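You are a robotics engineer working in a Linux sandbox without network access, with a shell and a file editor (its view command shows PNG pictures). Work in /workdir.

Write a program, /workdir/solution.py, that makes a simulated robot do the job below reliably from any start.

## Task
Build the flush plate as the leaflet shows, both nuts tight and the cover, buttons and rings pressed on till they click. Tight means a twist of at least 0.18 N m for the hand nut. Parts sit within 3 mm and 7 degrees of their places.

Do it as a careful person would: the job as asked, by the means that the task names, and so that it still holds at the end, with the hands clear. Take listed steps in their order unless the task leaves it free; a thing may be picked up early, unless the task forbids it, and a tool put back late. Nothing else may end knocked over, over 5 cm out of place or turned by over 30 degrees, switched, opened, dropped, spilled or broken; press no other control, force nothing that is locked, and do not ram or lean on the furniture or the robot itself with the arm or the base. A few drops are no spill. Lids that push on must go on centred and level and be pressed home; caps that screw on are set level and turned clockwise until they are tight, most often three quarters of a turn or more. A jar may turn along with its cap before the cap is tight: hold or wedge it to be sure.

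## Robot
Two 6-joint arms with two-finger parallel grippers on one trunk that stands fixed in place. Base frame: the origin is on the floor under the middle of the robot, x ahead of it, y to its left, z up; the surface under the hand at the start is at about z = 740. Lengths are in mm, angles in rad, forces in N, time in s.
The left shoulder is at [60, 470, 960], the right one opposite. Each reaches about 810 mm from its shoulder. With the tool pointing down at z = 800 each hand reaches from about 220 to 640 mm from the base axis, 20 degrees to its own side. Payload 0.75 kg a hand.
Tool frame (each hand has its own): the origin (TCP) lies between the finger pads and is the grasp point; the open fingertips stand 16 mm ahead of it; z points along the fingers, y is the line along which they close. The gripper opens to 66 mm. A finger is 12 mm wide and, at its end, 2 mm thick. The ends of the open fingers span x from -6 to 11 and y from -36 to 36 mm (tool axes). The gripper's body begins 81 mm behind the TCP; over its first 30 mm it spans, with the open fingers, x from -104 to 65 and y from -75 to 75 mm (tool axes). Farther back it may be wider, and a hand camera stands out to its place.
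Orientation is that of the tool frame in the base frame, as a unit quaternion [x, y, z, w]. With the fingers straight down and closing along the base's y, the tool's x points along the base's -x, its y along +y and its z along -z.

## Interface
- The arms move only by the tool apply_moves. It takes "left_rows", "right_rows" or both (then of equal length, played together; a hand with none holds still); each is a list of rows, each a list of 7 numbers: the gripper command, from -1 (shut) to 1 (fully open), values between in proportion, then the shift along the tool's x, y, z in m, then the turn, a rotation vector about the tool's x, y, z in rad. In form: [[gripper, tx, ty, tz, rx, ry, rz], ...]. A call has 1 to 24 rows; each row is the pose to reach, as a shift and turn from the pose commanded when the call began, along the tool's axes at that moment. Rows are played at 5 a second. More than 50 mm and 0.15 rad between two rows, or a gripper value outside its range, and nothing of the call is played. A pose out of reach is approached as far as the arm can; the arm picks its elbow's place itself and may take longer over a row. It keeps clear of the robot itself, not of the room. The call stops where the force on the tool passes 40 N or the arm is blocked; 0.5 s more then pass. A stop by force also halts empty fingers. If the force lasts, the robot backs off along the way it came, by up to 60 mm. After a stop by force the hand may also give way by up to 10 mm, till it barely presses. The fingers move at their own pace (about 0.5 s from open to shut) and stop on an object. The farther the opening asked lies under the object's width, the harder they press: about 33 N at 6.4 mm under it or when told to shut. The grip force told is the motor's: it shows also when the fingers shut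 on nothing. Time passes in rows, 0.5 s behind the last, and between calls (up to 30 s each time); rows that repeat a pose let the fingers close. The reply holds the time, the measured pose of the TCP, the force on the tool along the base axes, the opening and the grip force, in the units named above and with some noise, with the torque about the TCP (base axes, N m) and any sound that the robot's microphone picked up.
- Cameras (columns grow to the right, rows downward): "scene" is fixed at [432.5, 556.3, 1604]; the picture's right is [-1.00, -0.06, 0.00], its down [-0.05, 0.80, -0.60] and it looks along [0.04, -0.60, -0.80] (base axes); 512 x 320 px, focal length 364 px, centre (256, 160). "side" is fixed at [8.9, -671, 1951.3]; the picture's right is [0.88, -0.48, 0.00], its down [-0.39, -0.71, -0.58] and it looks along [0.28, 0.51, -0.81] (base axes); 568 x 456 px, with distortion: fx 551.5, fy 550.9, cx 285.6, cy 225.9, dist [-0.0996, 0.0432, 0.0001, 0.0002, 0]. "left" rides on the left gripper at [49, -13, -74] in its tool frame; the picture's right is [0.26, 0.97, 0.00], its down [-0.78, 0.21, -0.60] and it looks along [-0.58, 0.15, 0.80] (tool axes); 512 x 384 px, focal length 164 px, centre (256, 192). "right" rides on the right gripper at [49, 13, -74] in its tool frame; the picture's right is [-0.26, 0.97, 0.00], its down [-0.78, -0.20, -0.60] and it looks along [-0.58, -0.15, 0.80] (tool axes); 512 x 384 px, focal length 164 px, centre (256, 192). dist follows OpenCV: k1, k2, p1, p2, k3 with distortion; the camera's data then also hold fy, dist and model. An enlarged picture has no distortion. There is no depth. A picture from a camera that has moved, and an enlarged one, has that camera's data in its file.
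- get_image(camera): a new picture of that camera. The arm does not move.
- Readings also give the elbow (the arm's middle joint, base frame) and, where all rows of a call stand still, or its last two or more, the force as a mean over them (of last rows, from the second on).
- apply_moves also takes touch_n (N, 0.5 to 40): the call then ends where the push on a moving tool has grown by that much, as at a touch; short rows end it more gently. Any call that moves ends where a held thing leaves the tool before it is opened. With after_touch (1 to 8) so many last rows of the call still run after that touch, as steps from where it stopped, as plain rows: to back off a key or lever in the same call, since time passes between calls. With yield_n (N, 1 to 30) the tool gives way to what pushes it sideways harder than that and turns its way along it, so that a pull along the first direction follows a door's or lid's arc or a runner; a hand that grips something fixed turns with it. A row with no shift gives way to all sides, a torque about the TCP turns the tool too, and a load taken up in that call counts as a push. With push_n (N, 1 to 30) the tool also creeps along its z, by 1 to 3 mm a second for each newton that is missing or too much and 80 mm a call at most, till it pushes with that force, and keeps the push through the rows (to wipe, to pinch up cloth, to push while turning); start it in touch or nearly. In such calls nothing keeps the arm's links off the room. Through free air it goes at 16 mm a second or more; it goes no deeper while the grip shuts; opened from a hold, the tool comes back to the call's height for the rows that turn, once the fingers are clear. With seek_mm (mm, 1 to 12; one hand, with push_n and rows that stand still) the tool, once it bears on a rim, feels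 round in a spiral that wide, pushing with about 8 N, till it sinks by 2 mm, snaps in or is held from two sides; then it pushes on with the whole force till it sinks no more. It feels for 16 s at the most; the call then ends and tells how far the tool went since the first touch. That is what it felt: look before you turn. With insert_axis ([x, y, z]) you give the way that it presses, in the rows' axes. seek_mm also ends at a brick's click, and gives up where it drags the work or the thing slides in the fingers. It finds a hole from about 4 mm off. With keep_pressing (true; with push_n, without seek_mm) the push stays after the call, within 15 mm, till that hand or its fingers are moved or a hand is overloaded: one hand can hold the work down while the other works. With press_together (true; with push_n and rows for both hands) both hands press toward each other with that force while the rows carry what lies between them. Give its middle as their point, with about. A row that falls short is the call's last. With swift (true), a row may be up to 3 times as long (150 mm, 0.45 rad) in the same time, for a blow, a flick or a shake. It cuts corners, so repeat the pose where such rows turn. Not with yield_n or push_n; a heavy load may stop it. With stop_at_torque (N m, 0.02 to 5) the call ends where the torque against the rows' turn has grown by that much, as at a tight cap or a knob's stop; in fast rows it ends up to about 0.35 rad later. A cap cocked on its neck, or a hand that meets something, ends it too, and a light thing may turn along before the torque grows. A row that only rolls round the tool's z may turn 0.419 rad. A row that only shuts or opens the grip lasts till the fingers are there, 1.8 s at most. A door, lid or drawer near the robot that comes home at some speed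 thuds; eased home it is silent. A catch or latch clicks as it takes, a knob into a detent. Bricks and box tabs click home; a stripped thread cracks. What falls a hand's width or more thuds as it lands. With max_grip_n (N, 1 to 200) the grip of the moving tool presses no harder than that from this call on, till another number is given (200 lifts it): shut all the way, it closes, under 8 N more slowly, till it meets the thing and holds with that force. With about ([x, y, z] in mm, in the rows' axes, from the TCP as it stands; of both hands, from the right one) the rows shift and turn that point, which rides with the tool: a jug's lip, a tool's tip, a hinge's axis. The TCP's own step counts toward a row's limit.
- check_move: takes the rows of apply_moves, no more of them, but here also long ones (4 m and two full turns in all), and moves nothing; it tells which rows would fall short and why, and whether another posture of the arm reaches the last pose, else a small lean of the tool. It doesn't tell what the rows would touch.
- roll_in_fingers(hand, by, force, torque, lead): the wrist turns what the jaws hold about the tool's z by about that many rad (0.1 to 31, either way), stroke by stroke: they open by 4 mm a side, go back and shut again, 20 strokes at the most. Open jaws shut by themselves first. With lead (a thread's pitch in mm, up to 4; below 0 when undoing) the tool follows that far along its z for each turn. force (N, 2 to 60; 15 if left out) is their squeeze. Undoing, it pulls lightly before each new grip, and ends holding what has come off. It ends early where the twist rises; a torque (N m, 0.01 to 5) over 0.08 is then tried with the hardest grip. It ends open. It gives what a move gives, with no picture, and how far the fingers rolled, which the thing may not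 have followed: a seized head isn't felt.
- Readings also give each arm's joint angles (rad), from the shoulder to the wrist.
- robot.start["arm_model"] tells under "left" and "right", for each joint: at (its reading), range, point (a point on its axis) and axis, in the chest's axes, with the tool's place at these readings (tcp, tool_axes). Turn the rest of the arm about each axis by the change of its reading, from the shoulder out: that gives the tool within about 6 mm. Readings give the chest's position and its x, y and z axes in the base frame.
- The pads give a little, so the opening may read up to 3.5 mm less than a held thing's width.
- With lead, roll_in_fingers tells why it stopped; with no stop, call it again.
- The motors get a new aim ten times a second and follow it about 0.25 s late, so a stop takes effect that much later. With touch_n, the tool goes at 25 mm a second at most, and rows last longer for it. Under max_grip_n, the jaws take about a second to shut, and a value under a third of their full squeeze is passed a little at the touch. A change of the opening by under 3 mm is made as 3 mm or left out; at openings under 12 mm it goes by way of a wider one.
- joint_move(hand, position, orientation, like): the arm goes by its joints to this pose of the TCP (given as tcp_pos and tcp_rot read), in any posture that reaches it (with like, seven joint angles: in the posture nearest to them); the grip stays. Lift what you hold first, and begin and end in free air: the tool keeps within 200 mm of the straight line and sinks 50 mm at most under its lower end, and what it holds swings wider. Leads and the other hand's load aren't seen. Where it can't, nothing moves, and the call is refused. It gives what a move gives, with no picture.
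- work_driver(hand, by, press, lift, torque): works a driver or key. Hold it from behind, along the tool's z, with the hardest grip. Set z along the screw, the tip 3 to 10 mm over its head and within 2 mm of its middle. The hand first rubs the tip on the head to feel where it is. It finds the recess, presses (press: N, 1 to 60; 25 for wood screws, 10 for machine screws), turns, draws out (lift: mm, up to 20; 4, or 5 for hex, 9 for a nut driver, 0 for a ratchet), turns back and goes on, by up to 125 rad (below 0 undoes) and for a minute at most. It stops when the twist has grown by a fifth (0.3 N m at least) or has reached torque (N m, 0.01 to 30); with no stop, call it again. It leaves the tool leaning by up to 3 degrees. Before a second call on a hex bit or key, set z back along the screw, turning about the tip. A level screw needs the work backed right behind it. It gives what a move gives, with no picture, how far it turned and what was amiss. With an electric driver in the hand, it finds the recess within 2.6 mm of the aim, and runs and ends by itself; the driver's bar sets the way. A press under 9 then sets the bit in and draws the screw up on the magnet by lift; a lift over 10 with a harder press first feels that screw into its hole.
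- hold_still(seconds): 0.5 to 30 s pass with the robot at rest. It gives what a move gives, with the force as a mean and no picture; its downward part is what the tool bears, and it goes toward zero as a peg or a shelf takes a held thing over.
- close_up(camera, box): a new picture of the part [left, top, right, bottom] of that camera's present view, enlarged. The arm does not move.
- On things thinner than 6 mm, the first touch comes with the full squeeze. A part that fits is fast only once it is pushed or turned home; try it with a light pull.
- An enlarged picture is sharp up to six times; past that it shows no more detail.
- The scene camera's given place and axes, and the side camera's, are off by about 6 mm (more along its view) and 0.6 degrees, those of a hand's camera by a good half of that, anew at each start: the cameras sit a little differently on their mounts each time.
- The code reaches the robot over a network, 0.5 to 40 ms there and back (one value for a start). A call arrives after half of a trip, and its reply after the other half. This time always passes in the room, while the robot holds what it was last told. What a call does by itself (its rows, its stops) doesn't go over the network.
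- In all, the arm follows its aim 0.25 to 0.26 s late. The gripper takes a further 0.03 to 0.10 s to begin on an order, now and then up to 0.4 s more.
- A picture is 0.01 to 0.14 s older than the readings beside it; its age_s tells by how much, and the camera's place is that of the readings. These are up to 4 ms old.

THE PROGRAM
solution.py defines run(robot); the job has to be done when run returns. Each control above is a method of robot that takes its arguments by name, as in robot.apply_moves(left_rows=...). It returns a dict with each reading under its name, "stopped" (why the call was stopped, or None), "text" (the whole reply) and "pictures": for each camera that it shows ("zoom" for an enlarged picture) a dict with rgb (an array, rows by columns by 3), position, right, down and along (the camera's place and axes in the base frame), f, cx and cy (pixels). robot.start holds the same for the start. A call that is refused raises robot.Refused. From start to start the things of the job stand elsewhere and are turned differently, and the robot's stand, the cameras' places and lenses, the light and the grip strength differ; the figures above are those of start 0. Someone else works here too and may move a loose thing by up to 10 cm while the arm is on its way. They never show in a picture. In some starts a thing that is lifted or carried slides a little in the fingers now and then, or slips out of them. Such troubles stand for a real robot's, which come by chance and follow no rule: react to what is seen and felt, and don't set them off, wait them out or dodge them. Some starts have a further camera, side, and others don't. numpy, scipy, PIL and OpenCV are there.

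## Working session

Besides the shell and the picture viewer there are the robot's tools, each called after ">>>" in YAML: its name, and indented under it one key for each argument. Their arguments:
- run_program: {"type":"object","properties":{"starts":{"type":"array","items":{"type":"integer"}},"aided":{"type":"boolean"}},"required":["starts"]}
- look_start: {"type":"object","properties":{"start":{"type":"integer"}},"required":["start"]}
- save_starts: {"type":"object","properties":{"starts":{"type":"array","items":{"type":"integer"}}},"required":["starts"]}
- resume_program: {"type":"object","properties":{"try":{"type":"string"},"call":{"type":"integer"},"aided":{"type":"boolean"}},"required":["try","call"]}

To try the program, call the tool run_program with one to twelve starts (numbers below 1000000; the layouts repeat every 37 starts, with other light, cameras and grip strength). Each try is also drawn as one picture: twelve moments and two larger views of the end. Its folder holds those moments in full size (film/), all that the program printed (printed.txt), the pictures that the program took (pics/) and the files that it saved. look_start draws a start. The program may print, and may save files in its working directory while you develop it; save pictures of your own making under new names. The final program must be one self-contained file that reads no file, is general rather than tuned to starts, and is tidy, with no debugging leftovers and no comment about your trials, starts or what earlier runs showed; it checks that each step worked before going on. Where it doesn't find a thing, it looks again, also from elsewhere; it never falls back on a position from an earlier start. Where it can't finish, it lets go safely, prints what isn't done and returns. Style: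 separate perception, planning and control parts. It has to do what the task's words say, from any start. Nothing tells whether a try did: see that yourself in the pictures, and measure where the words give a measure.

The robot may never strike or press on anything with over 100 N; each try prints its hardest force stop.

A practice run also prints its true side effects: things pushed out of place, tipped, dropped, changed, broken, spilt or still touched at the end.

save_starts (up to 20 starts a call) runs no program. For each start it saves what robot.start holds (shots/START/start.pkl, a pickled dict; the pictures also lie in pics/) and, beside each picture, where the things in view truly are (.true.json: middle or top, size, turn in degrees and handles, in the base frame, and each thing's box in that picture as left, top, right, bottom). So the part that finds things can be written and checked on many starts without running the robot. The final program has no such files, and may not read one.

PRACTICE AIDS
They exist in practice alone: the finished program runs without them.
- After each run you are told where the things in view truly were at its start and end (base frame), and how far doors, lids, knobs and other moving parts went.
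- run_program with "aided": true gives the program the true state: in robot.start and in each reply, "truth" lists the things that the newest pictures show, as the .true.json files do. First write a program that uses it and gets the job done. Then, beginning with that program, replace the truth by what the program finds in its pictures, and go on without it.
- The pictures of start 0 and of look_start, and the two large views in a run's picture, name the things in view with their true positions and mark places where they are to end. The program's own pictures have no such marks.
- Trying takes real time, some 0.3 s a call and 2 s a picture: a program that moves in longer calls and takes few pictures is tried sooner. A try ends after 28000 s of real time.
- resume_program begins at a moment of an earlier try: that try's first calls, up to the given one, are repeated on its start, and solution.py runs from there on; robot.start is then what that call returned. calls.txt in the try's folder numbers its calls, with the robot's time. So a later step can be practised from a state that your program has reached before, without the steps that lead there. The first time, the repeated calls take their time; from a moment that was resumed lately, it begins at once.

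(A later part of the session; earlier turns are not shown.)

```bash
cd /workdir; cat src/c_kin.py; cat src/e_plan.py
```

```text
class Linkage:
    """Closed-form kinematics of one arm, in the base frame.

    The joints are: waist, shoulder, elbow, forearm roll, wrist pitch and hand roll. All are zero
    with the arm stretched out level along x; the pitches count downward."""

    TOOL = np.array([[0.0, 0, 1], [0, 1, 0], [-1, 0, 0]])

    def __init__(self, model, chest):
        self.used = [k for k, (low, high) in enumerate(model['range']) if high > low]
        points, tcp = np.array(model['point']) + chest, np.array(model['tcp']) + chest
        self.shoulder = points[1]
        self.upper = norm(points[3] - points[1])
        self.fore = norm(points[5] - points[3])
        self.hand = norm(tcp - points[5])
        q = self.inverse(frame(tcp, np.transpose(model['tool_axes'])))
        self.sign = np.sign((self.chain(q)[2] * np.array(model['axis'])[self.used]).sum(1))
        self.zero = q - self.sign * np.array(model['at'])[self.used]
        self.low, self.high = np.sort(self.sign * np.array(model['range'])[self.used].T + self.zero, axis=0)
        self.low[2] = 0.12  # the elbow stays bent upward

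    def chain(self, q):
        """The tool's pose, and a point on and the direction of each joint's axis."""
        rotation, point, points, axes = np.eye(3), self.shoulder, [], []
        for angle, axis, length in zip(q, (Z, Y, Y, X, Y, X), (0, self.upper, self.fore, 0, self.hand, 0)):
            points.append(point)
            axes.append(rotation @ axis)
            rotation = rotation @ turn(axis * angle)
            point = point + rotation[:, 0] * length
        return frame(point, rotation @ self.TOOL), np.array(points), np.array(axes)

    def forward(self, q):
        return self.chain(q)[0]

    def jacobian(self, q, point=None):
        """Step of the tool, about a point that rides with it, per turn of each joint."""
        pose, points, axes = self.chain(q)
        point = pose[:3, 3] if point is None else point
        return np.vstack([np.cross(axes, point - points).T, axes.T])

    def stretch(self, pose):
        """Distance from the shoulder to the wrist."""
        return norm(pose[..., :3, 3] - pose[..., :3, 2] * self.hand - self.shoulder, axis=-1)

    def overhang(self, q):
        """Level distance from the shoulder to the wrist."""
        return self.upper * np.cos(q[1]) + self.fore * np.cos(q[1] + q[2])

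    def inverse(self, pose):
        x, y, z = pose[:3, 3] - pose[:3, 2] * self.hand - self.shoulder
        cosine = (x * x + y * y + z * z - self.upper ** 2 - self.fore ** 2) / (2 * self.upper * self.fore)
        waist, elbow = np.arctan2(y, x), np.arccos(np.clip(cosine, -1, 0.999))
        shoulder = -np.arctan2(z, np.hypot(x, y)) - np.arctan2(self.fore * np.sin(elbow),
                                                               self.upper + self.fore * np.cos(elbow))
        r = (turn(Z * waist) @ turn(Y * (shoulder + elbow))).T @ pose[:3, :3] @ self.TOOL.T
        return np.array([waist, shoulder, elbow, np.arctan2(r[1, 0], -r[2, 0]),
                         np.arccos(np.clip(r[0, 0], -1, 1)), np.arctan2(r[0, 1], r[0, 2])])

    def fuse(self, pose, angles):
        """Joint angles that agree best with a reading of the tool's pose and of the joints."""
        q = self.sign * np.array(angles)[self.used] + self.zero
        weight = np.r_[[1 / 0.06] * 3, [1 / 0.0006] * 3]
        rows = np.vstack([self.jacobian(q) * weight[:, None], np.eye(6) / 0.0008])
        misfit = np.r_[step_between(self.forward(q), pose) * weight, np.zeros(6)]
        return q + np.linalg.lstsq(rows, misfit, rcond=None)[0]


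def pointing(heading, tilt):
    """Tool orientation: the fingers close level and lean toward the heading by the tilt."""
    return turn(Z * heading) @ turn(-Y * tilt) @ np.diag([-1.0, 1, -1])


# ======================================================================================
# Planning
# ======================================================================================

LONGEST_STRETCH = 596.0
NEAREST_WRIST = 200.0  # along the base's x, to stay clear of the trunk
TRAVEL_HEIGHT = 80.0  # of the fingertips and of what they hold
STROKE_STEP = 0.135  # turn round a nut in one row
TRAVEL_STEP = np.array([0.06, 0.06, 0.1, 0.12, 0.12, 0.13])  # of each joint in one row


def pinching(spot, heading, tilt):
    """The tool's pose with the pads over a spot, and the fingertips' lowest edge at its height."""
    rotation = pointing(heading, tilt)
    return frame(spot + Z * (6 * np.cos(tilt) + 5 * abs(np.sin(tilt))) - rotation @ PINCH, rotation)


class Grip:
    """A way to hold a part: the tool's pose in the part's frame, and the width between the pads."""

    def __init__(self, tool, tilt, width, cost, spare=14):
        self.tool, self.width, self.cost = tool, width, cost + 2.5 * tilt ** 2
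        self.opening = min(width + spare, 66)


def grips(kind, pose):
    """The ways to take a part that has this pose."""
    found = [Grip(pinching((x, y, kind.tips), heading, tilt), tilt, width, cost)
             for x, y, heading, width, cost in kind.pinches for tilt in np.radians(np.arange(-10, 51, 5))]
    if kind is COVER:  # a finger that leans far fits into a hole only farther on and farther from its rim
        found += [Grip(pinching(put(level(x, y, kind.tips, heading), 4 * X), heading, tilt), tilt, width, cost, 22)
                  for x, y, heading, width, cost in kind.pinches for tilt in np.radians((35, 40, 45))]
    elif kind.round and tilt_of(pose) > 0.05:
        waist, along = put(pose, Z * kind.waist), np.arctan2(pose[1, 2], pose[0, 2])
        found += [Grip(inv(pose) @ pinching(waist - Z * depth, heading, tilt), tilt, 2 * kind.radius, 8 / depth)
                  for depth in (7, 4.5, 2) for heading in (along, along + np.pi)
                  for tilt in np.radians(np.arange(-40, 56, 5))]
    return found


def squeezed(kind, hold, tool_in_part):
    """A part's pose in the tool's frame once the pads have centred it, and squared it if it is round."""
    spot = put(hold @ tool_in_part, PINCH)
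    askew = turn_of((hold @ tool_in_part)[:3, :3]) * (1, 0, 1) * kind.round
    return nudged(hold, -np.r_[Y * spot[1], askew], spot)


def room_for_tool(poses, gap, bodies):
    """The least room that the hand has at these poses, after an allowance that grows up the hand."""
    local = tool_points(gap)
    allowance = 0.07 * norm(local - PINCH, axis=1).clip(10, 150) - 0.7
    points = np.vstack([put(pose, local) for pose in poses])
    return (clearance(points, bodies).reshape(len(poses), -1) - allowance).min()


def points_down(tool):
    return tool[2, 2] < -0.45


def stretch_strain(stretch):
    return np.where((stretch > 200) & (stretch < LONGEST_STRETCH), (np.maximum(stretch - 545, 0) / 42) ** 2, np.inf)


def strain(calibration, tool, force=0.0):
    """How hard it is for an arm to work at a pose, pressing down; infinite where it cannot."""
    link, in_base = calibration.link, inv(calibration.base) @ tool
    cost = float(stretch_strain(link.stretch(in_base))) if points_down(tool) else np.inf
    if np.isinf(cost) or put(in_base, -Z * link.hand)[0] < NEAREST_WRIST:
        return np.inf
    q = calibration.true_joints(tool) - calibration.values[4:10]
    q[1] += 0.0025 * force
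    if (q < link.low + 0.06).any() or (q > link.high - 0.03).any() or abs(q[3]) > 1.5 or q[4] < 0.25:
        return np.inf
    return cost + 0.15 * q[3] ** 2 + 0.12 * q[5] ** 2


def best_tool(calibration, tools, gap, bodies, limit=np.inf, force=0.0):
    """The cost and the best of some tool poses, each of which is to be reached from above."""
    best = limit, None
    for cost, k in sorted((strain(calibration, tool, force), k) for k, tool in enumerate(tools)):
        if cost >= best[0]:
            break
        room = room_for_tool([raised(tools[k], height) for height in (0, 12, 30)], gap, bodies)
        cost += 2 * max(0, 1 - room / 2) ** 2
        if room > 0 and cost < best[0]:
            best = cost, tools[k]
    return best if best[1] is not None else (np.inf, None)


def spun(kind, pose, tool_in_part):
    """The tool poses for all the turns of a part that come to the same."""
    return [pose @ level(0, 0, 0, spin) @ tool_in_part for spin in kind.spins]


class Move:
    """One arm takes a part from `source` with a grip, at the tool pose `take`, and sets it down at `place`."""

    def __init__(self, arm, grip, source, take, place, cost):
        self.arm, self.grip, self.source, self.take, self.place, self.cost = arm, grip, source, take, place, cost


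def plan_move(arms, kind, source, targets, bodies):
    """The best move of a part from one pose to any of some others, or None."""
    options = []
    for arm in arms:
        for grip in grips(kind, source):
            ends = [[tool for pose in poses for tool in spun(kind, pose, grip.tool)] for poses in ([source], targets)]
            least = grip.cost + sum(min(strain(arm.calibration, tool) for tool in tools) for tools in ends)
            options.append((least, len(options), arm, grip, ends))
    best = None
    for least, _, arm, grip, (takes, sets) in sorted(options):
        if least >= (best.cost if best else np.inf):
            break
        take_cost, take = best_tool(arm.calibration, takes, grip.opening, bodies + [Body(kind.shape, source)])
        if take is not None:
            set_cost, tool = best_tool(arm.calibration, sets, grip.width + 8, bodies)
            if grip.cost + take_cost + set_cost < (best.cost if best else np.inf):
                best = Move(arm, grip, source, take, tool @ inv(grip.tool), grip.cost + take_cost + set_cost)
    return best


def plan_direct(arms, kind, source, target, bodies):
    return plan_move(arms, kind, source, [target], bodies)


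def free_places(kind, bodies):
    """Poses in which a part can stand on the board or on the back plate, and a cost for each."""
    cells, spots = grid(BOARD[0] - 100, BOARD[1] + 100, 2), grid(BOARD[0] + 36, BOARD[1] - 36, 8).reshape(-1, 2)
    heights, around = relief(cells, bodies), grid([-kind.radius] * 2, [kind.radius] * 2, 3).reshape(-1, 2)
    solids = [around[kind.shape.distance(np.c_[around, np.full(len(around), z)]) <= 0] for z in (1, kind.height - 4)]
    places, costs = [], []
    for floor in (0, PLATE_TOP):
        rooms = [2 * distance_transform_edt(heights < floor + z) - 1 for z in (1, 30 if kind is COVER else 1)]
        for yaw in np.arange(0, 2 * np.pi / len(kind.spins) - 0.01, np.pi / 12):
            under = [tuple(np.round((spots.T[:, :, None] + (turn(Z * yaw)[:2, :2] @ solid.T)[:, None]
                                     - cells[0, 0, :, None, None]) / 2).astype(int)) for solid in solids]
            room = np.minimum(*[room[covered].min(1) for room, covered in zip(rooms, under)])
            free = (room > 2.5) & ((heights[under[0]] > floor - 1).mean(1) > 0.75)
            places += [level(x, y, floor, yaw) for x, y in spots[free]]
            costs += list(1.5 * np.maximum(0, 1 - room[free] / 14))
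    return np.array(places).reshape(-1, 4, 4), np.array(costs)


def plan_relay(arms, kind, source, target, bodies):
    """A move to a free place from which the part can be taken on to its target, or None."""
    places, crowding = free_places(kind, bodies)
    costs = crowding.copy()
    for end in (source, target):
        least = np.full(len(places), np.inf)
        for arm in arms:
            for grip in (grip for grip in grips(kind, end) if points_down(grip.tool)):
                cost = grip.cost + best_tool(arm.calibration, spun(kind, end, grip.tool), grip.opening, bodies)[0]
                if np.isfinite(cost):
                    tools = spun(kind, inv(arm.calibration.base) @ places, grip.tool)
                    least = np.minimum(least, cost + stretch_strain(arm.link.stretch(np.array(tools))).min(0))
        costs += least
    relays = []
    for _ in range(30):
        if len(relays) >= 4 or not np.isfinite(costs).any():
            break
        place, extra = places[costs.argmin()], crowding[costs.argmin()]
        costs[(norm(places[:, :3, 3] - place[:3, 3], axis=1) < 20) & (places[:, :3, 0] @ place[:3, 0] > 0.99)] = np.inf
        first = plan_direct(arms, kind, source, place, bodies)
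        second = first and plan_direct(arms, kind, place, target, bodies)
        if second:
            first.cost += second.cost + extra
            relays.append(first)
    return min(relays, key=lambda move: move.cost, default=None)


def plan_aside(arms, kind, source, bodies):
    """A move to a roomy place on the board near by, or None."""
    places, costs = free_places(kind, bodies)
    costs += norm(places[:, :3, 3] - source[:3, 3], axis=1) / 200 + places[:, 2, 3]
    return plan_move(arms, kind, source, places[np.argsort(costs)[:12:3]], bodies)


def plan_righting(arms, kind, source, target, bodies):
    """A move that leaves a toppled part on a roomy place, as near to standing as can be, or None."""
    places, crowding = free_places(kind, bodies)
    spots = []
    for place in places[np.argsort(crowding + norm(places[:, :2, 3] - (-110, 0), axis=1) / 600 + places[:, 2, 3])]:
        if len(spots) < 4 and all(norm(place[:3, 3] - spot[:3, 3]) > 80 for spot in spots):
            spots.append(place)
    for tilt in np.radians((15, 45, 70, 80, 90, 100)):
        if tilt < tilt_of(source) + 0.2:
            targets = [raised(spot, 2) @ kind.grounded(k * np.pi / 6, tilt) for spot in spots for k in range(12)]
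            if move := plan_move(arms, kind, source, targets, bodies):
                return move
    return None


def plan_rest(arm, bodies):
    """A free place near by on which an arm can set down what it holds, as level as its hold allows."""
    kind, hinge = arm.load.kind, arm.hold[1, :3]
    places, crowding = free_places(kind, bodies)
    for height, lean in [(3, 0)] + [(8, lean) for lean in (0, 20, -20, 45, -45, 70, -70, 90, -90, 135, -135, 180)]:
        tools = np.array(spun(kind, places, raised(kind.grounded(0, np.radians(lean), hinge), height) @ inv(arm.hold)))
        costs = stretch_strain(arm.link.stretch(inv(arm.calibration.base) @ tools)).min(0)
        for k in np.argsort(costs + crowding + norm(places[:, :3, 3] - arm.pose[:3, 3], axis=1) / 200)[:120:3]:
            tool = best_tool(arm.calibration, tools[:, k], arm.gap + 8, bodies)[1]
            if tool is not None:
                return raised(tool @ arm.hold, -height)
    return places[crowding.argmin()]


def within_reach(calibration, pose, stretch=585):
    """The pose, drawn toward the shoulder as far as the arm would be stretched more than that."""
    wrist = pose[:3, 3] - pose[:3, 2] * calibration.link.hand - put(calibration.base, calibration.link.shoulder)
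    return shifted(pose, -unit(wrist) * max(0, norm(wrist) - stretch))


def route(calibration, start, goal, points, bodies):
    """Joint postures that take the hand up, across and down. `points` ride with the tool."""
    def room(postures):
        return [clearance(put(calibration.tool(q), points), bodies).min() for q in postures]

    ends = [within_reach(calibration, raised(pose, max(0, TRAVEL_HEIGHT - put(pose, points)[:, 2].min())), 592)
            for pose in (start, goal)]
    best = None
    for back in (0, 30, 60, 100, 150):
        aside = [within_reach(calibration, shifted(end, (-back, 0, back / 3))) for end in ends] if back else []
        stops = [calibration.joints(pose, 1) for pose in (start, ends[0], *aside, ends[1], goal)]
        legs = [np.linspace(a, b, int(np.abs((b - a) / TRAVEL_STEP).max()) + 2)[1:] for a, b in zip(stops, stops[1:])]
        lack = min(25, *room([stops[1], stops[-2]])) - min(room(np.vstack(legs[1:-1])))
        if best is None or lack < best[0]:
            best = lack, np.vstack(legs)
        if lack < 3:
            break
    return best[1]


def plan_strokes(arm, nut, bodies):
    """The cost and the tool poses of the best clockwise stroke round a nut at this pose."""
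    shoulder = put(arm.calibration.base, arm.link.shoulder)
    headings = np.arctan2(*(nut[:3, 3] - shoulder)[1::-1]) - np.arange(-12, 13) * STROKE_STEP
    best = np.inf, None
    for tilt in np.radians(np.arange(0, 51, 5)):
        tools = [pinching(put(nut, Z * NUT.tips), heading, tilt) for heading in headings]
        strains = np.array([strain(arm.calibration, tool) for tool in tools])
        for k in np.flatnonzero(np.isfinite(strains)):
            if room_for_tool([tools[k]], 2 * NUT.radius + 14, bodies) < 0.5:
                strains[k] = np.inf
        for first in range(len(tools)):
            for last in range(first + 5, len(tools) + 1):
                cost = 40 / (last - first - 1) + 4 * tilt ** 2 + strains[first:last].max()
                if cost < best[0]:
                    best = cost, tools[first:last]
    return best


def view_pose(arm, target, bodies, distance=250, lean=0.8, aside=0.0):
    """A pose of the tool, leaning away from the shoulder, that has a point in the upper half of
    the camera's picture, which the fingers leave free."""
    target, calibration = np.array(target, float), arm.calibration
    heading = np.arctan2(*(target - put(calibration.base, arm.link.shoulder))[1::-1])
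    rotation = pointing(heading + aside, lean)
    camera = rotation @ calibration.camera_in_tool[:3]
    pose = frame(target - camera[:, :3] @ unit((0, -0.5, 1)) * distance - camera[:, 3], rotation)
    while room_for_tool([within_reach(calibration, pose)], arm.OPEN, bodies) < 25:
        pose = shifted(pose, (-10, 0, 3))
    return within_reach(calibration, pose)


def parking_pose(arm):
    side = np.sign(arm.link.shoulder[1])
    return arm.calibration.base @ frame(arm.link.shoulder + (220, -90 * side, 40), pointing(-0.4 * side, 0.1))


def plan_press(arms, spot, gap, bodies):
    """The arm and the tool's pose with which the fingertips best press down on a spot."""
    best = np.inf, None, None
    for arm in arms:
        for tilt in np.radians(np.arange(5, 51, 5)):
            rotations = [pointing(heading, tilt) for heading in np.arange(24) * np.pi / 12]
            tools = [frame(spot + 3 * Z - rotation @ TIP, rotation) for rotation in rotations]
            cost, tool = best_tool(arm.calibration, tools, gap, bodies, force=30)
            if cost + 4 * tilt ** 2 < best[0]:
                best = cost + 4 * tilt ** 2, arm, raised(tool, -3)
    return best[1:]
```

```bash
cd /workdir; cat src/f_arm.py
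```

```text
# ======================================================================================
# Control
# ======================================================================================

class Trouble(Exception):
    """A step did not work, but may work when it is tried again."""


class Lost(Exception):
    """The job cannot be finished."""


class Arm:
    """One arm with its hand and camera. Poses are true poses of the tool in the work frame."""

    STEP = np.array([0.5, 0.5, 0.8, 1.2, 1.2, 1.5]) / 1000  # the least turn that is worth an order
    STIFFNESS = np.array([43, 265, 227, 78, 37, 10.4]) * 1000  # N mm per rad
    OPEN = 66.0

    def __init__(self, robot, side):
        self.robot, self.side, start = robot, side, robot.start
        model, chest = start['arm_model'][side], np.round(np.array(start['chest position']) / 5) * 5
        self.link = Linkage(model, chest)
        tool = self.link.forward(self.link.inverse(frame(model['tcp'] + chest, np.transpose(model['tool_axes']))))
        self.blank = Picture(start['pictures'][side])
        self.told_mount = inv(tool) @ self.blank.told
        self.clicked, self.wood, self.opening = False, None, self.OPEN
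        self._read(start)
        self._guess_aim(1)
        self.calibration, self.load, self.hold, self.parked = None, None, None, False

    def _read(self, reply):
        side = self.side
        told = frame(reply[side + '_tcp_pos'], Rotation.from_quat(reply[side + '_tcp_rot']).as_matrix())
        self.angles = [float(angle) for angle in reply[side + '_joint angles']]
        self.q = self.link.fuse(told, self.angles)
        self.force, self.gap = np.array(reply[side + '_force']), reply[side + '_finger_gap']
        self.stopped, self.fell_short = reply.get('stopped'), any('out of reach' in key for key in reply)
        self.clicked |= 'snap' in (reply.get('heard') or '')

    def _guess_aim(self, borne):
        """Takes the arm to be ordered to where it stands, with a share of its weight borne by the motors."""
        self.order, self.slack = self.q - borne * self.sag(self.q), (1 - borne) * self.sag(self.q)
        self.aim, self.aim_known = self.link.forward(self.order), False

    @property
    def pose(self):
        return self.calibration.tool(self.q)

    def sag(self, q):
        """How far each joint gives under the arm's weight."""
        return np.array([0, 0.043 * self.link.overhang(q), 7.6, 0, 1, 0]) / 1000

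    def play(self, q):
        """How far each joint's order leads before it moves."""
        return np.array([2, 3.2 + 0.0246 * self.link.overhang(q), 3.5, 2, 1.5, 2.5]) / 1000

    def fix_aim(self):
        """Rows count from the pose last ordered, which the start and a stop leave unknown. This orders
        the arm outright to where it stands, in free air."""
        self._guess_aim(1)
        with suppress(self.robot.Refused):
            self._read(self.robot.joint_move(hand=self.side, position=self.aim[:3, 3].tolist(), like=self.angles,
                                             orientation=Rotation.from_matrix(self.aim[:3, :3]).as_quat().tolist()))
            self.aim_known = not self.stopped

    def send(self, orders, **options):
        """Plays joint orders, a row each or more. Tells whether they ran to their end."""
        orders = np.clip(orders, self.link.low + 0.01, self.link.high - 0.01)
        poses, last, grip = [], self.aim, min(1, 2 * self.opening / self.OPEN - 1)
        for order in orders:
            step = step_between(last, self.link.forward(order))
            count = int(max(norm(step[:3]) / 48, norm(step[3:]) / 0.145)) + 1
            poses += [nudged(last, step * (k + 1) / count) for k in range(count)]
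            last = poses[-1]
        for first in range(0, len(poses), 24):
            steps = [inv(self.aim) @ pose for pose in poses[first:first + 24]]
            rows = [[float(v) for v in (grip, *step[:3, 3] / 1000, *turn_of(step[:3, :3]))] for step in steps]
            self._read(self.robot.apply_moves(**{self.side + '_rows': rows}, **options))
            self.aim, self.order = poses[first + len(rows) - 1], orders[-1]
            if self.stopped:
                self._guess_aim(0.6)
                return False
        return True

    def follow(self, postures, rest=0, opening=None, afresh=True, push=0.0, **options):
        """Goes through joint postures, and takes up each joint's play where it turns round.

        With an opening, the fingers move first. With a push, they press down on what they hold.
        Unless it starts afresh, the orders keep what they lead the joints by."""
        start, first, play, orders = self.q, self.order + self.sag(self.q), self.play(self.q), []
        if afresh:
            self.slack = np.clip(first - start, -play, play)
            first = start + self.slack
        if opening is not None:
            self.opening, orders = opening, [self.order]
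        at, order, slack = start, first + self.lean(-push * Z, PINCH), self.slack
        for posture in postures:
            moves = np.abs(posture - at) > self.STEP
            taut = np.where(moves, np.sign(posture - at) * self.play(posture), slack)
            order = order + moves * (posture - at) + taut - slack
            at, slack = np.where(moves, posture, at), taut
            orders.append(order - self.sag(at))
        if not self.send(orders + orders[-1:] * rest, **options):
            return False
        felt = np.clip(self.slack + (self.order + self.sag(at) - first) - (self.q - start), -play, play)
        self.slack = np.where(np.abs(at - start) > 0.015, slack, felt)
        return True

    def postures(self, goals, pace):
        """Postures along straight lines through the goals, about `pace` mm apart."""
        last, postures = self.pose, []
        for goal in goals:
            step = step_between(last, goal)
            count = int(max(norm(step[:3]), 300 * norm(step[3:])) / pace) + 1
            postures += [self.calibration.joints(nudged(last, step * (k + 1) / count), 1) for k in range(count)]
            last = goal
        return postures

    def go(self, *goals, pace=28, **options):
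        return self.follow(self.postures(goals, pace), **options)

    def set_gap(self, opening, **options):
        self.opening = min(opening, self.OPEN)
        self.send([self.order] * 3, **options)

    def miss(self, goal, point=np.zeros(3)):
        """How far a point of the tool is above its goal, and the step that it would still be off
        if the shoulder alone, the least precise joint, took it to that height."""
        pose = self.pose
        at, error = put(pose, point), np.r_[put(goal, point) - put(pose, point), step_between(pose, goal)[3:]]
        arc = self.jacobian(at)[:, 1]
        return -error[2], error - arc * error[2] / arc[2]

    def astray(self, goal):
        """How far the fingertips are off their goal along the line between them."""
        return abs(self.miss(goal, TIP)[1][:3] @ goal[:3, 1])

    def jacobian(self, at):
        base = self.calibration.base
        true = self.q + self.calibration.values[4:10]
        return np.kron(np.eye(2), base[:3, :3]) @ self.link.jacobian(true, put(inv(base), at))

    def trim(self, goal, point, drop=0.0, gain=0.8, onward=0.0):
        """Corrects part of what the tool is off its goal, and lowers it along the shoulder's arc.
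        The other joints also make up for a goal that sinks onward."""
        error, jacobian = self.miss(goal, point)[1], self.jacobian(put(self.pose, point))
        posture = self.calibration.joints(goal, 1)
        if self.fell_short or norm(error[:3]) > 30 or ((posture < self.link.low) | (posture > self.link.high)).any():
            raise Trouble('the %s arm cannot reach its goal' % self.side)
        ahead = self.miss(raised(goal, -onward), point)[1] - error
        error[3:] -= np.clip(error[3:], (-0.008, -0.008, 0), (0.008, 0.008, 0))
        change = np.linalg.solve(jacobian, gain * error + ahead)
        change[1] -= drop / jacobian[2, 1]
        if drop >= 0 and -0.012 < change[1] < 0:
            change[1] = 0
        return self.follow([self.q + change / 2, self.q + change], afresh=False)

    def lean(self, force, point):
        """What the orders must lead by for a point of the tool to exert a force."""
        return force @ self.jacobian(put(self.pose, point))[:3] / self.STIFFNESS

    def bear(self, postures, push, point, drag=0.0):
        """Goes through postures while a point of the tool pushes down, and perhaps drags sideways."""
        self.slack = self.play(self.q) * (0, 1, 0, 0, 0, 0)
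        lead = self.slack - self.sag(self.q) + self.lean(drag - np.outer(push, Z), point)
        return self.send(list(np.array(postures) + lead))

    def ease(self):
        """Takes off any push, and stays where it is."""
        self.bear([self.q] * 2, 0, PINCH)

    def rub(self, goal, point, width):
        """Slides a point of the tool in a spiral round its goal, under a light push."""
        jacobian = self.jacobian(put(goal, point))
        across = unit(jacobian[:3, 0])  # the waist is soft, so friction takes more of this way
        rows, offsets = 18, []
        for k in range(rows):
            radius = width * min(1, (k + 2) / (rows - 4))
            offsets.append(np.cross(across, Z) * radius * np.cos(k) + across * (radius + 2.5) * np.sin(k))
        middle = self.calibration.joints(goal)
        return self.bear([middle + np.linalg.solve(jacobian, np.r_[offset, 0, 0, 0])
                          for offset in [0 * Z, *offsets, 0 * Z, 0 * Z]], 3, point)

    def snap(self, around=None):
        """A picture of the hand camera, or an enlarged one that holds the given points."""
        if around is None:
            return self._placed(self.robot.get_image(camera=self.side)['pictures'][self.side])
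        wide = self.blank
        wide.pose = self.calibration.camera(self.q)
        pixels = np.clip(wide.project(around)[0], 0, wide.size)
        half = wide.size / 2 * np.clip(((np.ptp(pixels, axis=0) + 12) / wide.size).max(), 1 / 6, 0.9)
        middle = np.clip((pixels.min(0) + pixels.max(0)) / 2, half, wide.size - half)
        return self._placed(self._enlarged(middle - half, middle + half))

    def mosaic(self):
        """The camera's whole view, put together from its enlarged quarters at one exposure."""
        whole, half = self.snap().rgb, self.blank.size // 2
        tiles = {(i, j): self._enlarged(half * (i, j), half * (i + 1, j + 1)) for i in (0, 1) for j in (0, 1)}
        for (i, j), tile in tiles.items():
            quarter = whole[j * half[1]:(j + 1) * half[1], i * half[0]:(i + 1) * half[0]]
            tiles[i, j] = dict(tile, rgb=tile['rgb'] * (quarter.mean((0, 1)) / tile['rgb'].mean((0, 1))))
        return self._placed(dict(tiles[0, 0], rgb=np.vstack([np.hstack([tiles[i, j]['rgb'] for i in (0, 1)])
                                                             for j in (0, 1)])))

    def _enlarged(self, low, high):
        return self.robot.close_up(camera=self.side, box=[int(round(v)) for v in (*low, *high)])['pictures']['zoom']

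    def _placed(self, data):
        picture = Picture(data)
        self.q = self.link.inverse(picture.told @ inv(self.told_mount))
        picture.pose = self.calibration.camera(self.q)
        return picture
```

```bash
cd /workdir; sed -n 1,290p src/h_job.py
```

```text
# What each arm's camera looks at to survey the work place: x, y, its distance and the tool's lean.
VIEWS = ([(-100, 70, 300, 0.0), (-60, 20, 230, 0.3), (20, 230, 250, 0.25), (-120, 290, 280, 0.0)],
         [(-100, -70, 300, 0.0), (-60, -20, 230, 0.3), (-20, -220, 250, 0.25), (-120, -340, 280, 0.0)])
TWIST, LEAST_TWIST = 0.28, 0.21  # N m at which a nut is left: as a rule, and where the pads slip before that
NUT_SQUEEZE = 31.0  # at which the pads slip round a nut before its thread can suffer
NUT_OPENING = 2 * NUT.radius + 15


class Builder:
    """The skills that build the flush plate."""

    def __init__(self, robot):
        self.robot, self.scene = robot, Scene()
        self.arms = [Arm(robot, side) for side in ('left', 'right')]
        self.troubles = (Trouble, robot.Refused, np.linalg.LinAlgError)

    # ----- Moving about and looking -----

    def travel(self, arm, goal):
        for other in self.arms:
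            if other is not arm:
                self.park(other)
        arm.parked = False
        self.move(arm, goal)

    def park(self, arm):
        if not arm.parked:
            self.move(arm, parking_pose(arm))
            arm.parked = True

    def move(self, arm, goal):
        if not arm.aim_known:
            arm.fix_aim()
        points = tool_points(max(arm.gap, arm.opening))
        if arm.load:
            points = np.vstack([points, arm.load.corners(arm.hold)])
        if not arm.follow(route(arm.calibration, arm.pose, goal, points, self.scene.obstacles()), rest=1):
            raise Trouble('the %s arm did not get through: %s' % (arm.side, arm.stopped))

    def look(self, arm, *details, close=False):
        """Takes a picture and enlargements round sets of points, and places the camera by them."""
        pictures = [arm.snap()] + [arm.snap(points) for points in details]
        self.scene.locate(arm, pictures, close)
        return [self.scene.prepare(arm, picture) for picture in pictures]

    def see_part(self, arm, part, shift=(3, 3, 0.7), tilt=0.002, close=False):
        """Measures where a part lies, and loses it if it is not about where it was believed to be."""
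        pictures = self.look(arm, part.corners(), close=close)
        match = self.scene.match_part(pictures[1:], part, shift, tilt)
        if match.share < 0.42:
            part.lose()
            raise Trouble('the %s is not where it was expected' % part.name)
        part.pose = match.moved(part.pose)
        return pictures

    def see_load(self, arm, slide, target=None, nearer=0.0):
        """Measures how the load lies in the fingers, and where the assembly is below it. The load
        may be known to be nearer to the camera than it looks."""
        self.check_load(arm)
        details = [arm.load.corners(arm.pose @ arm.hold)]
        hides_plate = arm.load.kind is COVER and norm(details[0].mean(0)[:2]) < 40
        if target is not None:
            details.append(box_points(target[:3, 3] - (60, 60, 0), target[:3, 3] + (60, 60, 5), 200))
        picture = arm.snap(details[0]) if hides_plate else self.look(arm, *details, close=target is not None)[1]
        seen = self.scene.match_load(arm, [picture], slide).moved(arm.pose @ arm.hold)
        arm.hold = inv(arm.pose) @ shifted(seen, nearer * unit(picture.pose[:3, 3] - seen[:3, 3]))
        if hides_plate:
            self.watch(arm)

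    def watch(self, arm):
        """The other hand looks from the side at a load and at the assembly under it."""
        other = next(other for other in self.arms if other is not arm)
        hand = self.scene.hand(arm) + [Body(hand_shape(), arm.pose)]
        if other.parked:
            other.parked, other.opening = False, other.OPEN
            spot = (0, 50 * np.sign(other.link.shoulder[1]), 30)
            self.move(other, view_pose(other, spot, self.scene.obstacles() + hand, 290))
        pictures = [other.snap(), other.snap(box_points((*-COVER_HALF, 0), (*COVER_HALF, 90), 999))]
        for picture in pictures:
            picture.screens = hand
        self.scene.locate(other, pictures, close=hand[1].pose[2, 3] > POST_TOP)
        pictures[1].screens = self.scene.hand(other)
        self.scene.locate_by_load(arm, pictures[1:])

    @staticmethod
    def check_load(arm):
        if arm.gap < 4:
            raise Trouble('the %s slipped out of the fingers' % arm.load.name)

    # ----- Finding the parts -----

    def get_bearings(self):
        """Finds the board roughly in the scene camera, and each hand camera's mount by its fingers."""
        start = self.robot.start['pictures']
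        place = find_board(Picture(start['scene']), self.scene.fixed)
        for arm in self.arms:
            picture = Picture(start[arm.side])
            picture.pose = arm.told_mount
            match = Match([picture], [Body(fingers_shape(arm.gap))], spread(3, 0.007), arm.told_mount[:3, 3])
            arm.calibration = Calibration(arm.link, place, inv(match.moved(np.eye(4))) @ arm.told_mount,
                                          match.cov_after + spread(0.1, 0.001))
        self.arms[1].parked = True

    def survey(self, aside):
        pictures = []
        for arm, views in sorted(zip(self.arms, VIEWS), key=lambda pair: pair[0].parked):
            for x, y, distance, lean in views:
                arm.opening = arm.OPEN
                self.travel(arm, view_pose(arm, (x, y, 0), self.scene.obstacles(), distance, lean, aside))
                picture = arm.mosaic()
                self.scene.locate(arm, [picture])
                pictures += [self.scene.prepare(arm, picture)] if arm.calibration.sights else []
        return pictures

    def look_closer(self, spot, size):
        """Enlarged pictures of a spot from three sides."""
        arm = min(self.arms, key=lambda arm: norm(put(arm.calibration.base, arm.link.shoulder) - spot))
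        pictures = []
        for aside, lean in ((-0.7, 0.3), (0, -0.1), (0.7, 0.3)):
            arm.opening = arm.OPEN
            self.travel(arm, view_pose(arm, spot, self.scene.obstacles(), 130 + size, lean, aside))
            pictures += self.look(arm, box_points(spot - size, spot + size, 999))[1:]
        return pictures

    def seek(self, part, pictures, thorough, enough=SURE):
        """Looks for a part in pictures, and more closely where it is in doubt or may have toppled."""
        kind, search = part.kind, self.scene.search
        found = search(pictures, kind)
        if found and found[0][0] > SURE and part.last_seen is None:
            part.pose = found[0][1]
            return
        if not thorough:
            return
        fallen = [] if found and found[0][0] > SURE else search(pictures, kind, toppled=True)
        for spot in spots_to_check(part, found, fallen):
            part.sought_at.append(spot)
            closer, region = self.look_closer(spot, kind.radius + 35), spot[:2] + np.array([[-30], [30]])
            found = sum((search(closer, kind, toppled, region, heaped=True) for toppled in (False, True)), [])
            found += [self.scene.evidence(closer, kind, pose, self.scene.things())
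                      for pose in (part.last_seen, part.at(part.rest)) if pose is not None]
            evidence, pose = max(found, key=lambda one: one[0] or 0)
            if (evidence or 0) > enough:
                part.pose, part.last_seen = pose, None
                return

    def take_stock(self, wanted):
        """Surveys the work place, if need be again from other sides and less strictly, until a part is found."""
        for aside, enough in ((0, SURE), (0.5, SURE), (-0.5, LIKELY)):
            pictures = self.survey(aside)
            self.scene.review(pictures)
            for thorough in (False, True):
                for part in sorted(self.scene.parts, key=lambda part: -part.kind.radius):
                    if part.pose is None and pictures:
                        self.seek(part, pictures, thorough, enough if part is wanted else SURE)
            if wanted.pose is not None:
                return
        raise Lost('the %s is nowhere to be seen' % wanted.name)

    # ----- Fine moves -----

    def line_up(self, arm, goal, point, hover, tolerance=0.8):
        """Brings a point of the tool over its goal."""
        for k in range(5):
            height, error = arm.miss(goal, point)
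            if norm(error[:2]) < tolerance and abs(error[5]) < tolerance * 0.01 and 0 < height < hover + 5:
                break
            drop = 0 if 2 < height < hover + 3 else height - hover
            arm.trim(goal, point, drop, gain=0.6 if k else 0.9)

    def lower(self, arm, goal, point, straight=0.0, limit=6.0):
        """Goes down to a goal, the last part of the way straight, unless the tool bears on
        something before. Gives the height that is left."""
        aim = min(straight, arm.miss(goal, point)[0])
        for k in range(20):
            height = arm.miss(goal, point)[0]
            if height < 1.3 or (k and arm.force[2] > limit):
                break
            drop = np.clip(0.7 * height, min(height - 0.3, 2), max(5, 0.7 * (height - straight)))
            onward = max(0, aim - height + drop) if height < straight - 0.5 else 0
            arm.trim(raised(goal, aim), point, drop, 0.6, onward)
            aim -= onward
        return arm.miss(goal, point)[0]

    def sink(self, arm, goal, point, depth):
        """Lowers the load by a depth to its goal, and feels round for the way in where it catches.
        A ring can catch too near to its goal for the height to tell."""
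        height, unsure = self.lower(arm, goal, point, depth, limit=5), arm.load.kind in RINGS
        for width in (1.5, 2.2, 3.0):
            if height < 1.5 and not unsure:
                break
            unsure = unsure and height > 4
            arm.rub(raised(goal, height), point, width)
            if arm.miss(goal, point)[0] < height - 1:
                height = self.lower(arm, goal, point, depth)
        arm.ease()

    # ----- Taking and setting down -----

    def take(self, part, move):
        arm, grip, kind = move.arm, move.grip, part.kind
        tool_in_part, toppled = inv(part.pose) @ move.take, tilt_of(part.pose) > 0.05
        clear = part.corners()[:, 2].max() - put(move.take, tool_points(grip.opening))[:, 2].min()
        arm.opening = grip.opening
        self.travel(arm, raised(move.take, clear + 22))
        pictures = self.see_part(arm, part, *((2, 0.05) if toppled else ()))
        self.scene.review(pictures[:1], 200)
        tool = part.pose @ tool_in_part
        arm.go(raised(tool, clear + 7), pace=6)
        self.line_up(arm, raised(tool, clear), PINCH, 4, 1.5)
        if self.lower(arm, tool, PINCH, clear) > 4:
            arm.go(raised(arm.pose, 25), pace=8)
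            raise Trouble('the fingers do not get round the ' + part.name)
        arm.set_gap(0, max_grip_n=200)
        arm.load, arm.hold, part.pose = part, squeezed(kind, inv(arm.pose) @ part.pose, tool_in_part), None
        if abs(arm.gap - grip.width + 1) > 4:
            self.release(arm)
            raise Trouble('the fingers got no proper hold of the ' + part.name)
        arm.go(raised(arm.pose, 25), pace=8)
        self.see_load(arm, 1.5)

    def choose_target(self, arm, place):
        """The place, turned as suits the arm and raised as far as the fingertips need."""
        for height in (0, 1.5, 3, 5, 8):
            tools = spun(arm.load.kind, raised(place, height), inv(arm.hold))
            tool = best_tool(arm.calibration, tools, arm.gap + 8, self.scene.obstacles())[1]
            if tool is not None:
                return tool @ arm.hold
        raise Trouble('the place for the %s is out of reach as it is held' % arm.load.name)

    def tool_for(self, arm, target, height):
        """The pose of a tool, which is near to it already, that has the load at a height over a target."""
        rotation = target[:3, :3]
        if arm.load.kind.round:
            now = arm.pose @ arm.hold
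            rotation = turn(turn_between(now[:3, 2], target[:3, 2])) @ now[:3, :3]
        tool = frame((*target[:2, 3], height), rotation) @ inv(arm.hold)
        turned = norm(step_between(arm.pose, tool)[3:])
        if turned > 0.3 or turned > 0.12 and best_tool(arm.calibration, [raised(tool, 5)], arm.gap,
                                                       self.scene.obstacles())[1] is None:
            raise Trouble('the %s has turned in the fingers' % arm.load.name)
        return tool

    def insert(self, arm):
        """Puts the load on what takes it."""
        part = arm.load
        target = self.choose_target(arm, part.at(part.rest))
        depth, nearer = part.entry - target[2, 3], 0.0
        over = raised(target, depth) @ inv(arm.hold)
        self.travel(arm, raised(over, 29))
        self.see_load(arm, 0.7)
        arm.go(self.tool_for(arm, target, part.entry + 14), pace=6)
        for attempt in range(5):
            self.line_up(arm, self.tool_for(arm, target, part.entry), arm.hold[:3, 3], 8, 2)
            self.see_load(arm, 0.7, part.at(part.entry), nearer)
            goal, point = self.tool_for(arm, target, part.entry), arm.hold[:3, 3]
            self.line_up(arm, goal, point, 5)
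            self.sink(arm, raised(goal, -depth), point, depth)
            self.see_load(arm, 1.5, nearer=nearer)
            reached = arm.pose @ arm.hold
            if part.lines_up(reached, target[2, 3] + part.leeway + (attempt - 1) / 2, 0.05 + 0.02 * attempt):
                self.release(arm)
                part.pose = part.at(part.rest) if part.kind.round else part.pose
                self.see_part(arm, part, (2, 2, 3), 0.04)
                return
            if part.kind is SPRING and abs(part.entry - reached[2, 3]) < 6:
                # Coils show their distance poorly; standing on the rod, the spring's height tells it.
                nearer += np.clip(2 * (part.entry - reached[2, 3]), -2.5, 2.5)
            # Drawn back askew, a part would jam and pull along what it is on.
            squared = self.tool_for(arm, target, reached[2, 3] + 2)
            arm.go(squared, raised(squared, max(0, part.entry + 4 - reached[2, 3])), pace=5)
        raise Trouble('the %s does not go in' % part.name)

    def set_down(self, arm, place):
        """Sets the load on a free place."""
        part, target = arm.load, self.choose_target(arm, place)
        self.travel(arm, raised(target, 45) @ inv(arm.hold))
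        self.see_load(arm, 0.7)
        goal, point = self.tool_for(arm, target, target[2, 3]), arm.hold[:3, 3]
        arm.go(raised(goal, 20), pace=6)
        self.line_up(arm, raised(goal, 12), point, 4, 1.5)
        self.lower(arm, raised(goal, -0.5), point, 12, limit=5)
        self.check_load(arm)
        arm.ease()
        self.release(arm)
        if tilt_of(place) > 0.05:
            part.lose()
        else:
            part.pose = level(*part.pose[:2, 3], place[2, 3], yaw_of(part.pose))
```

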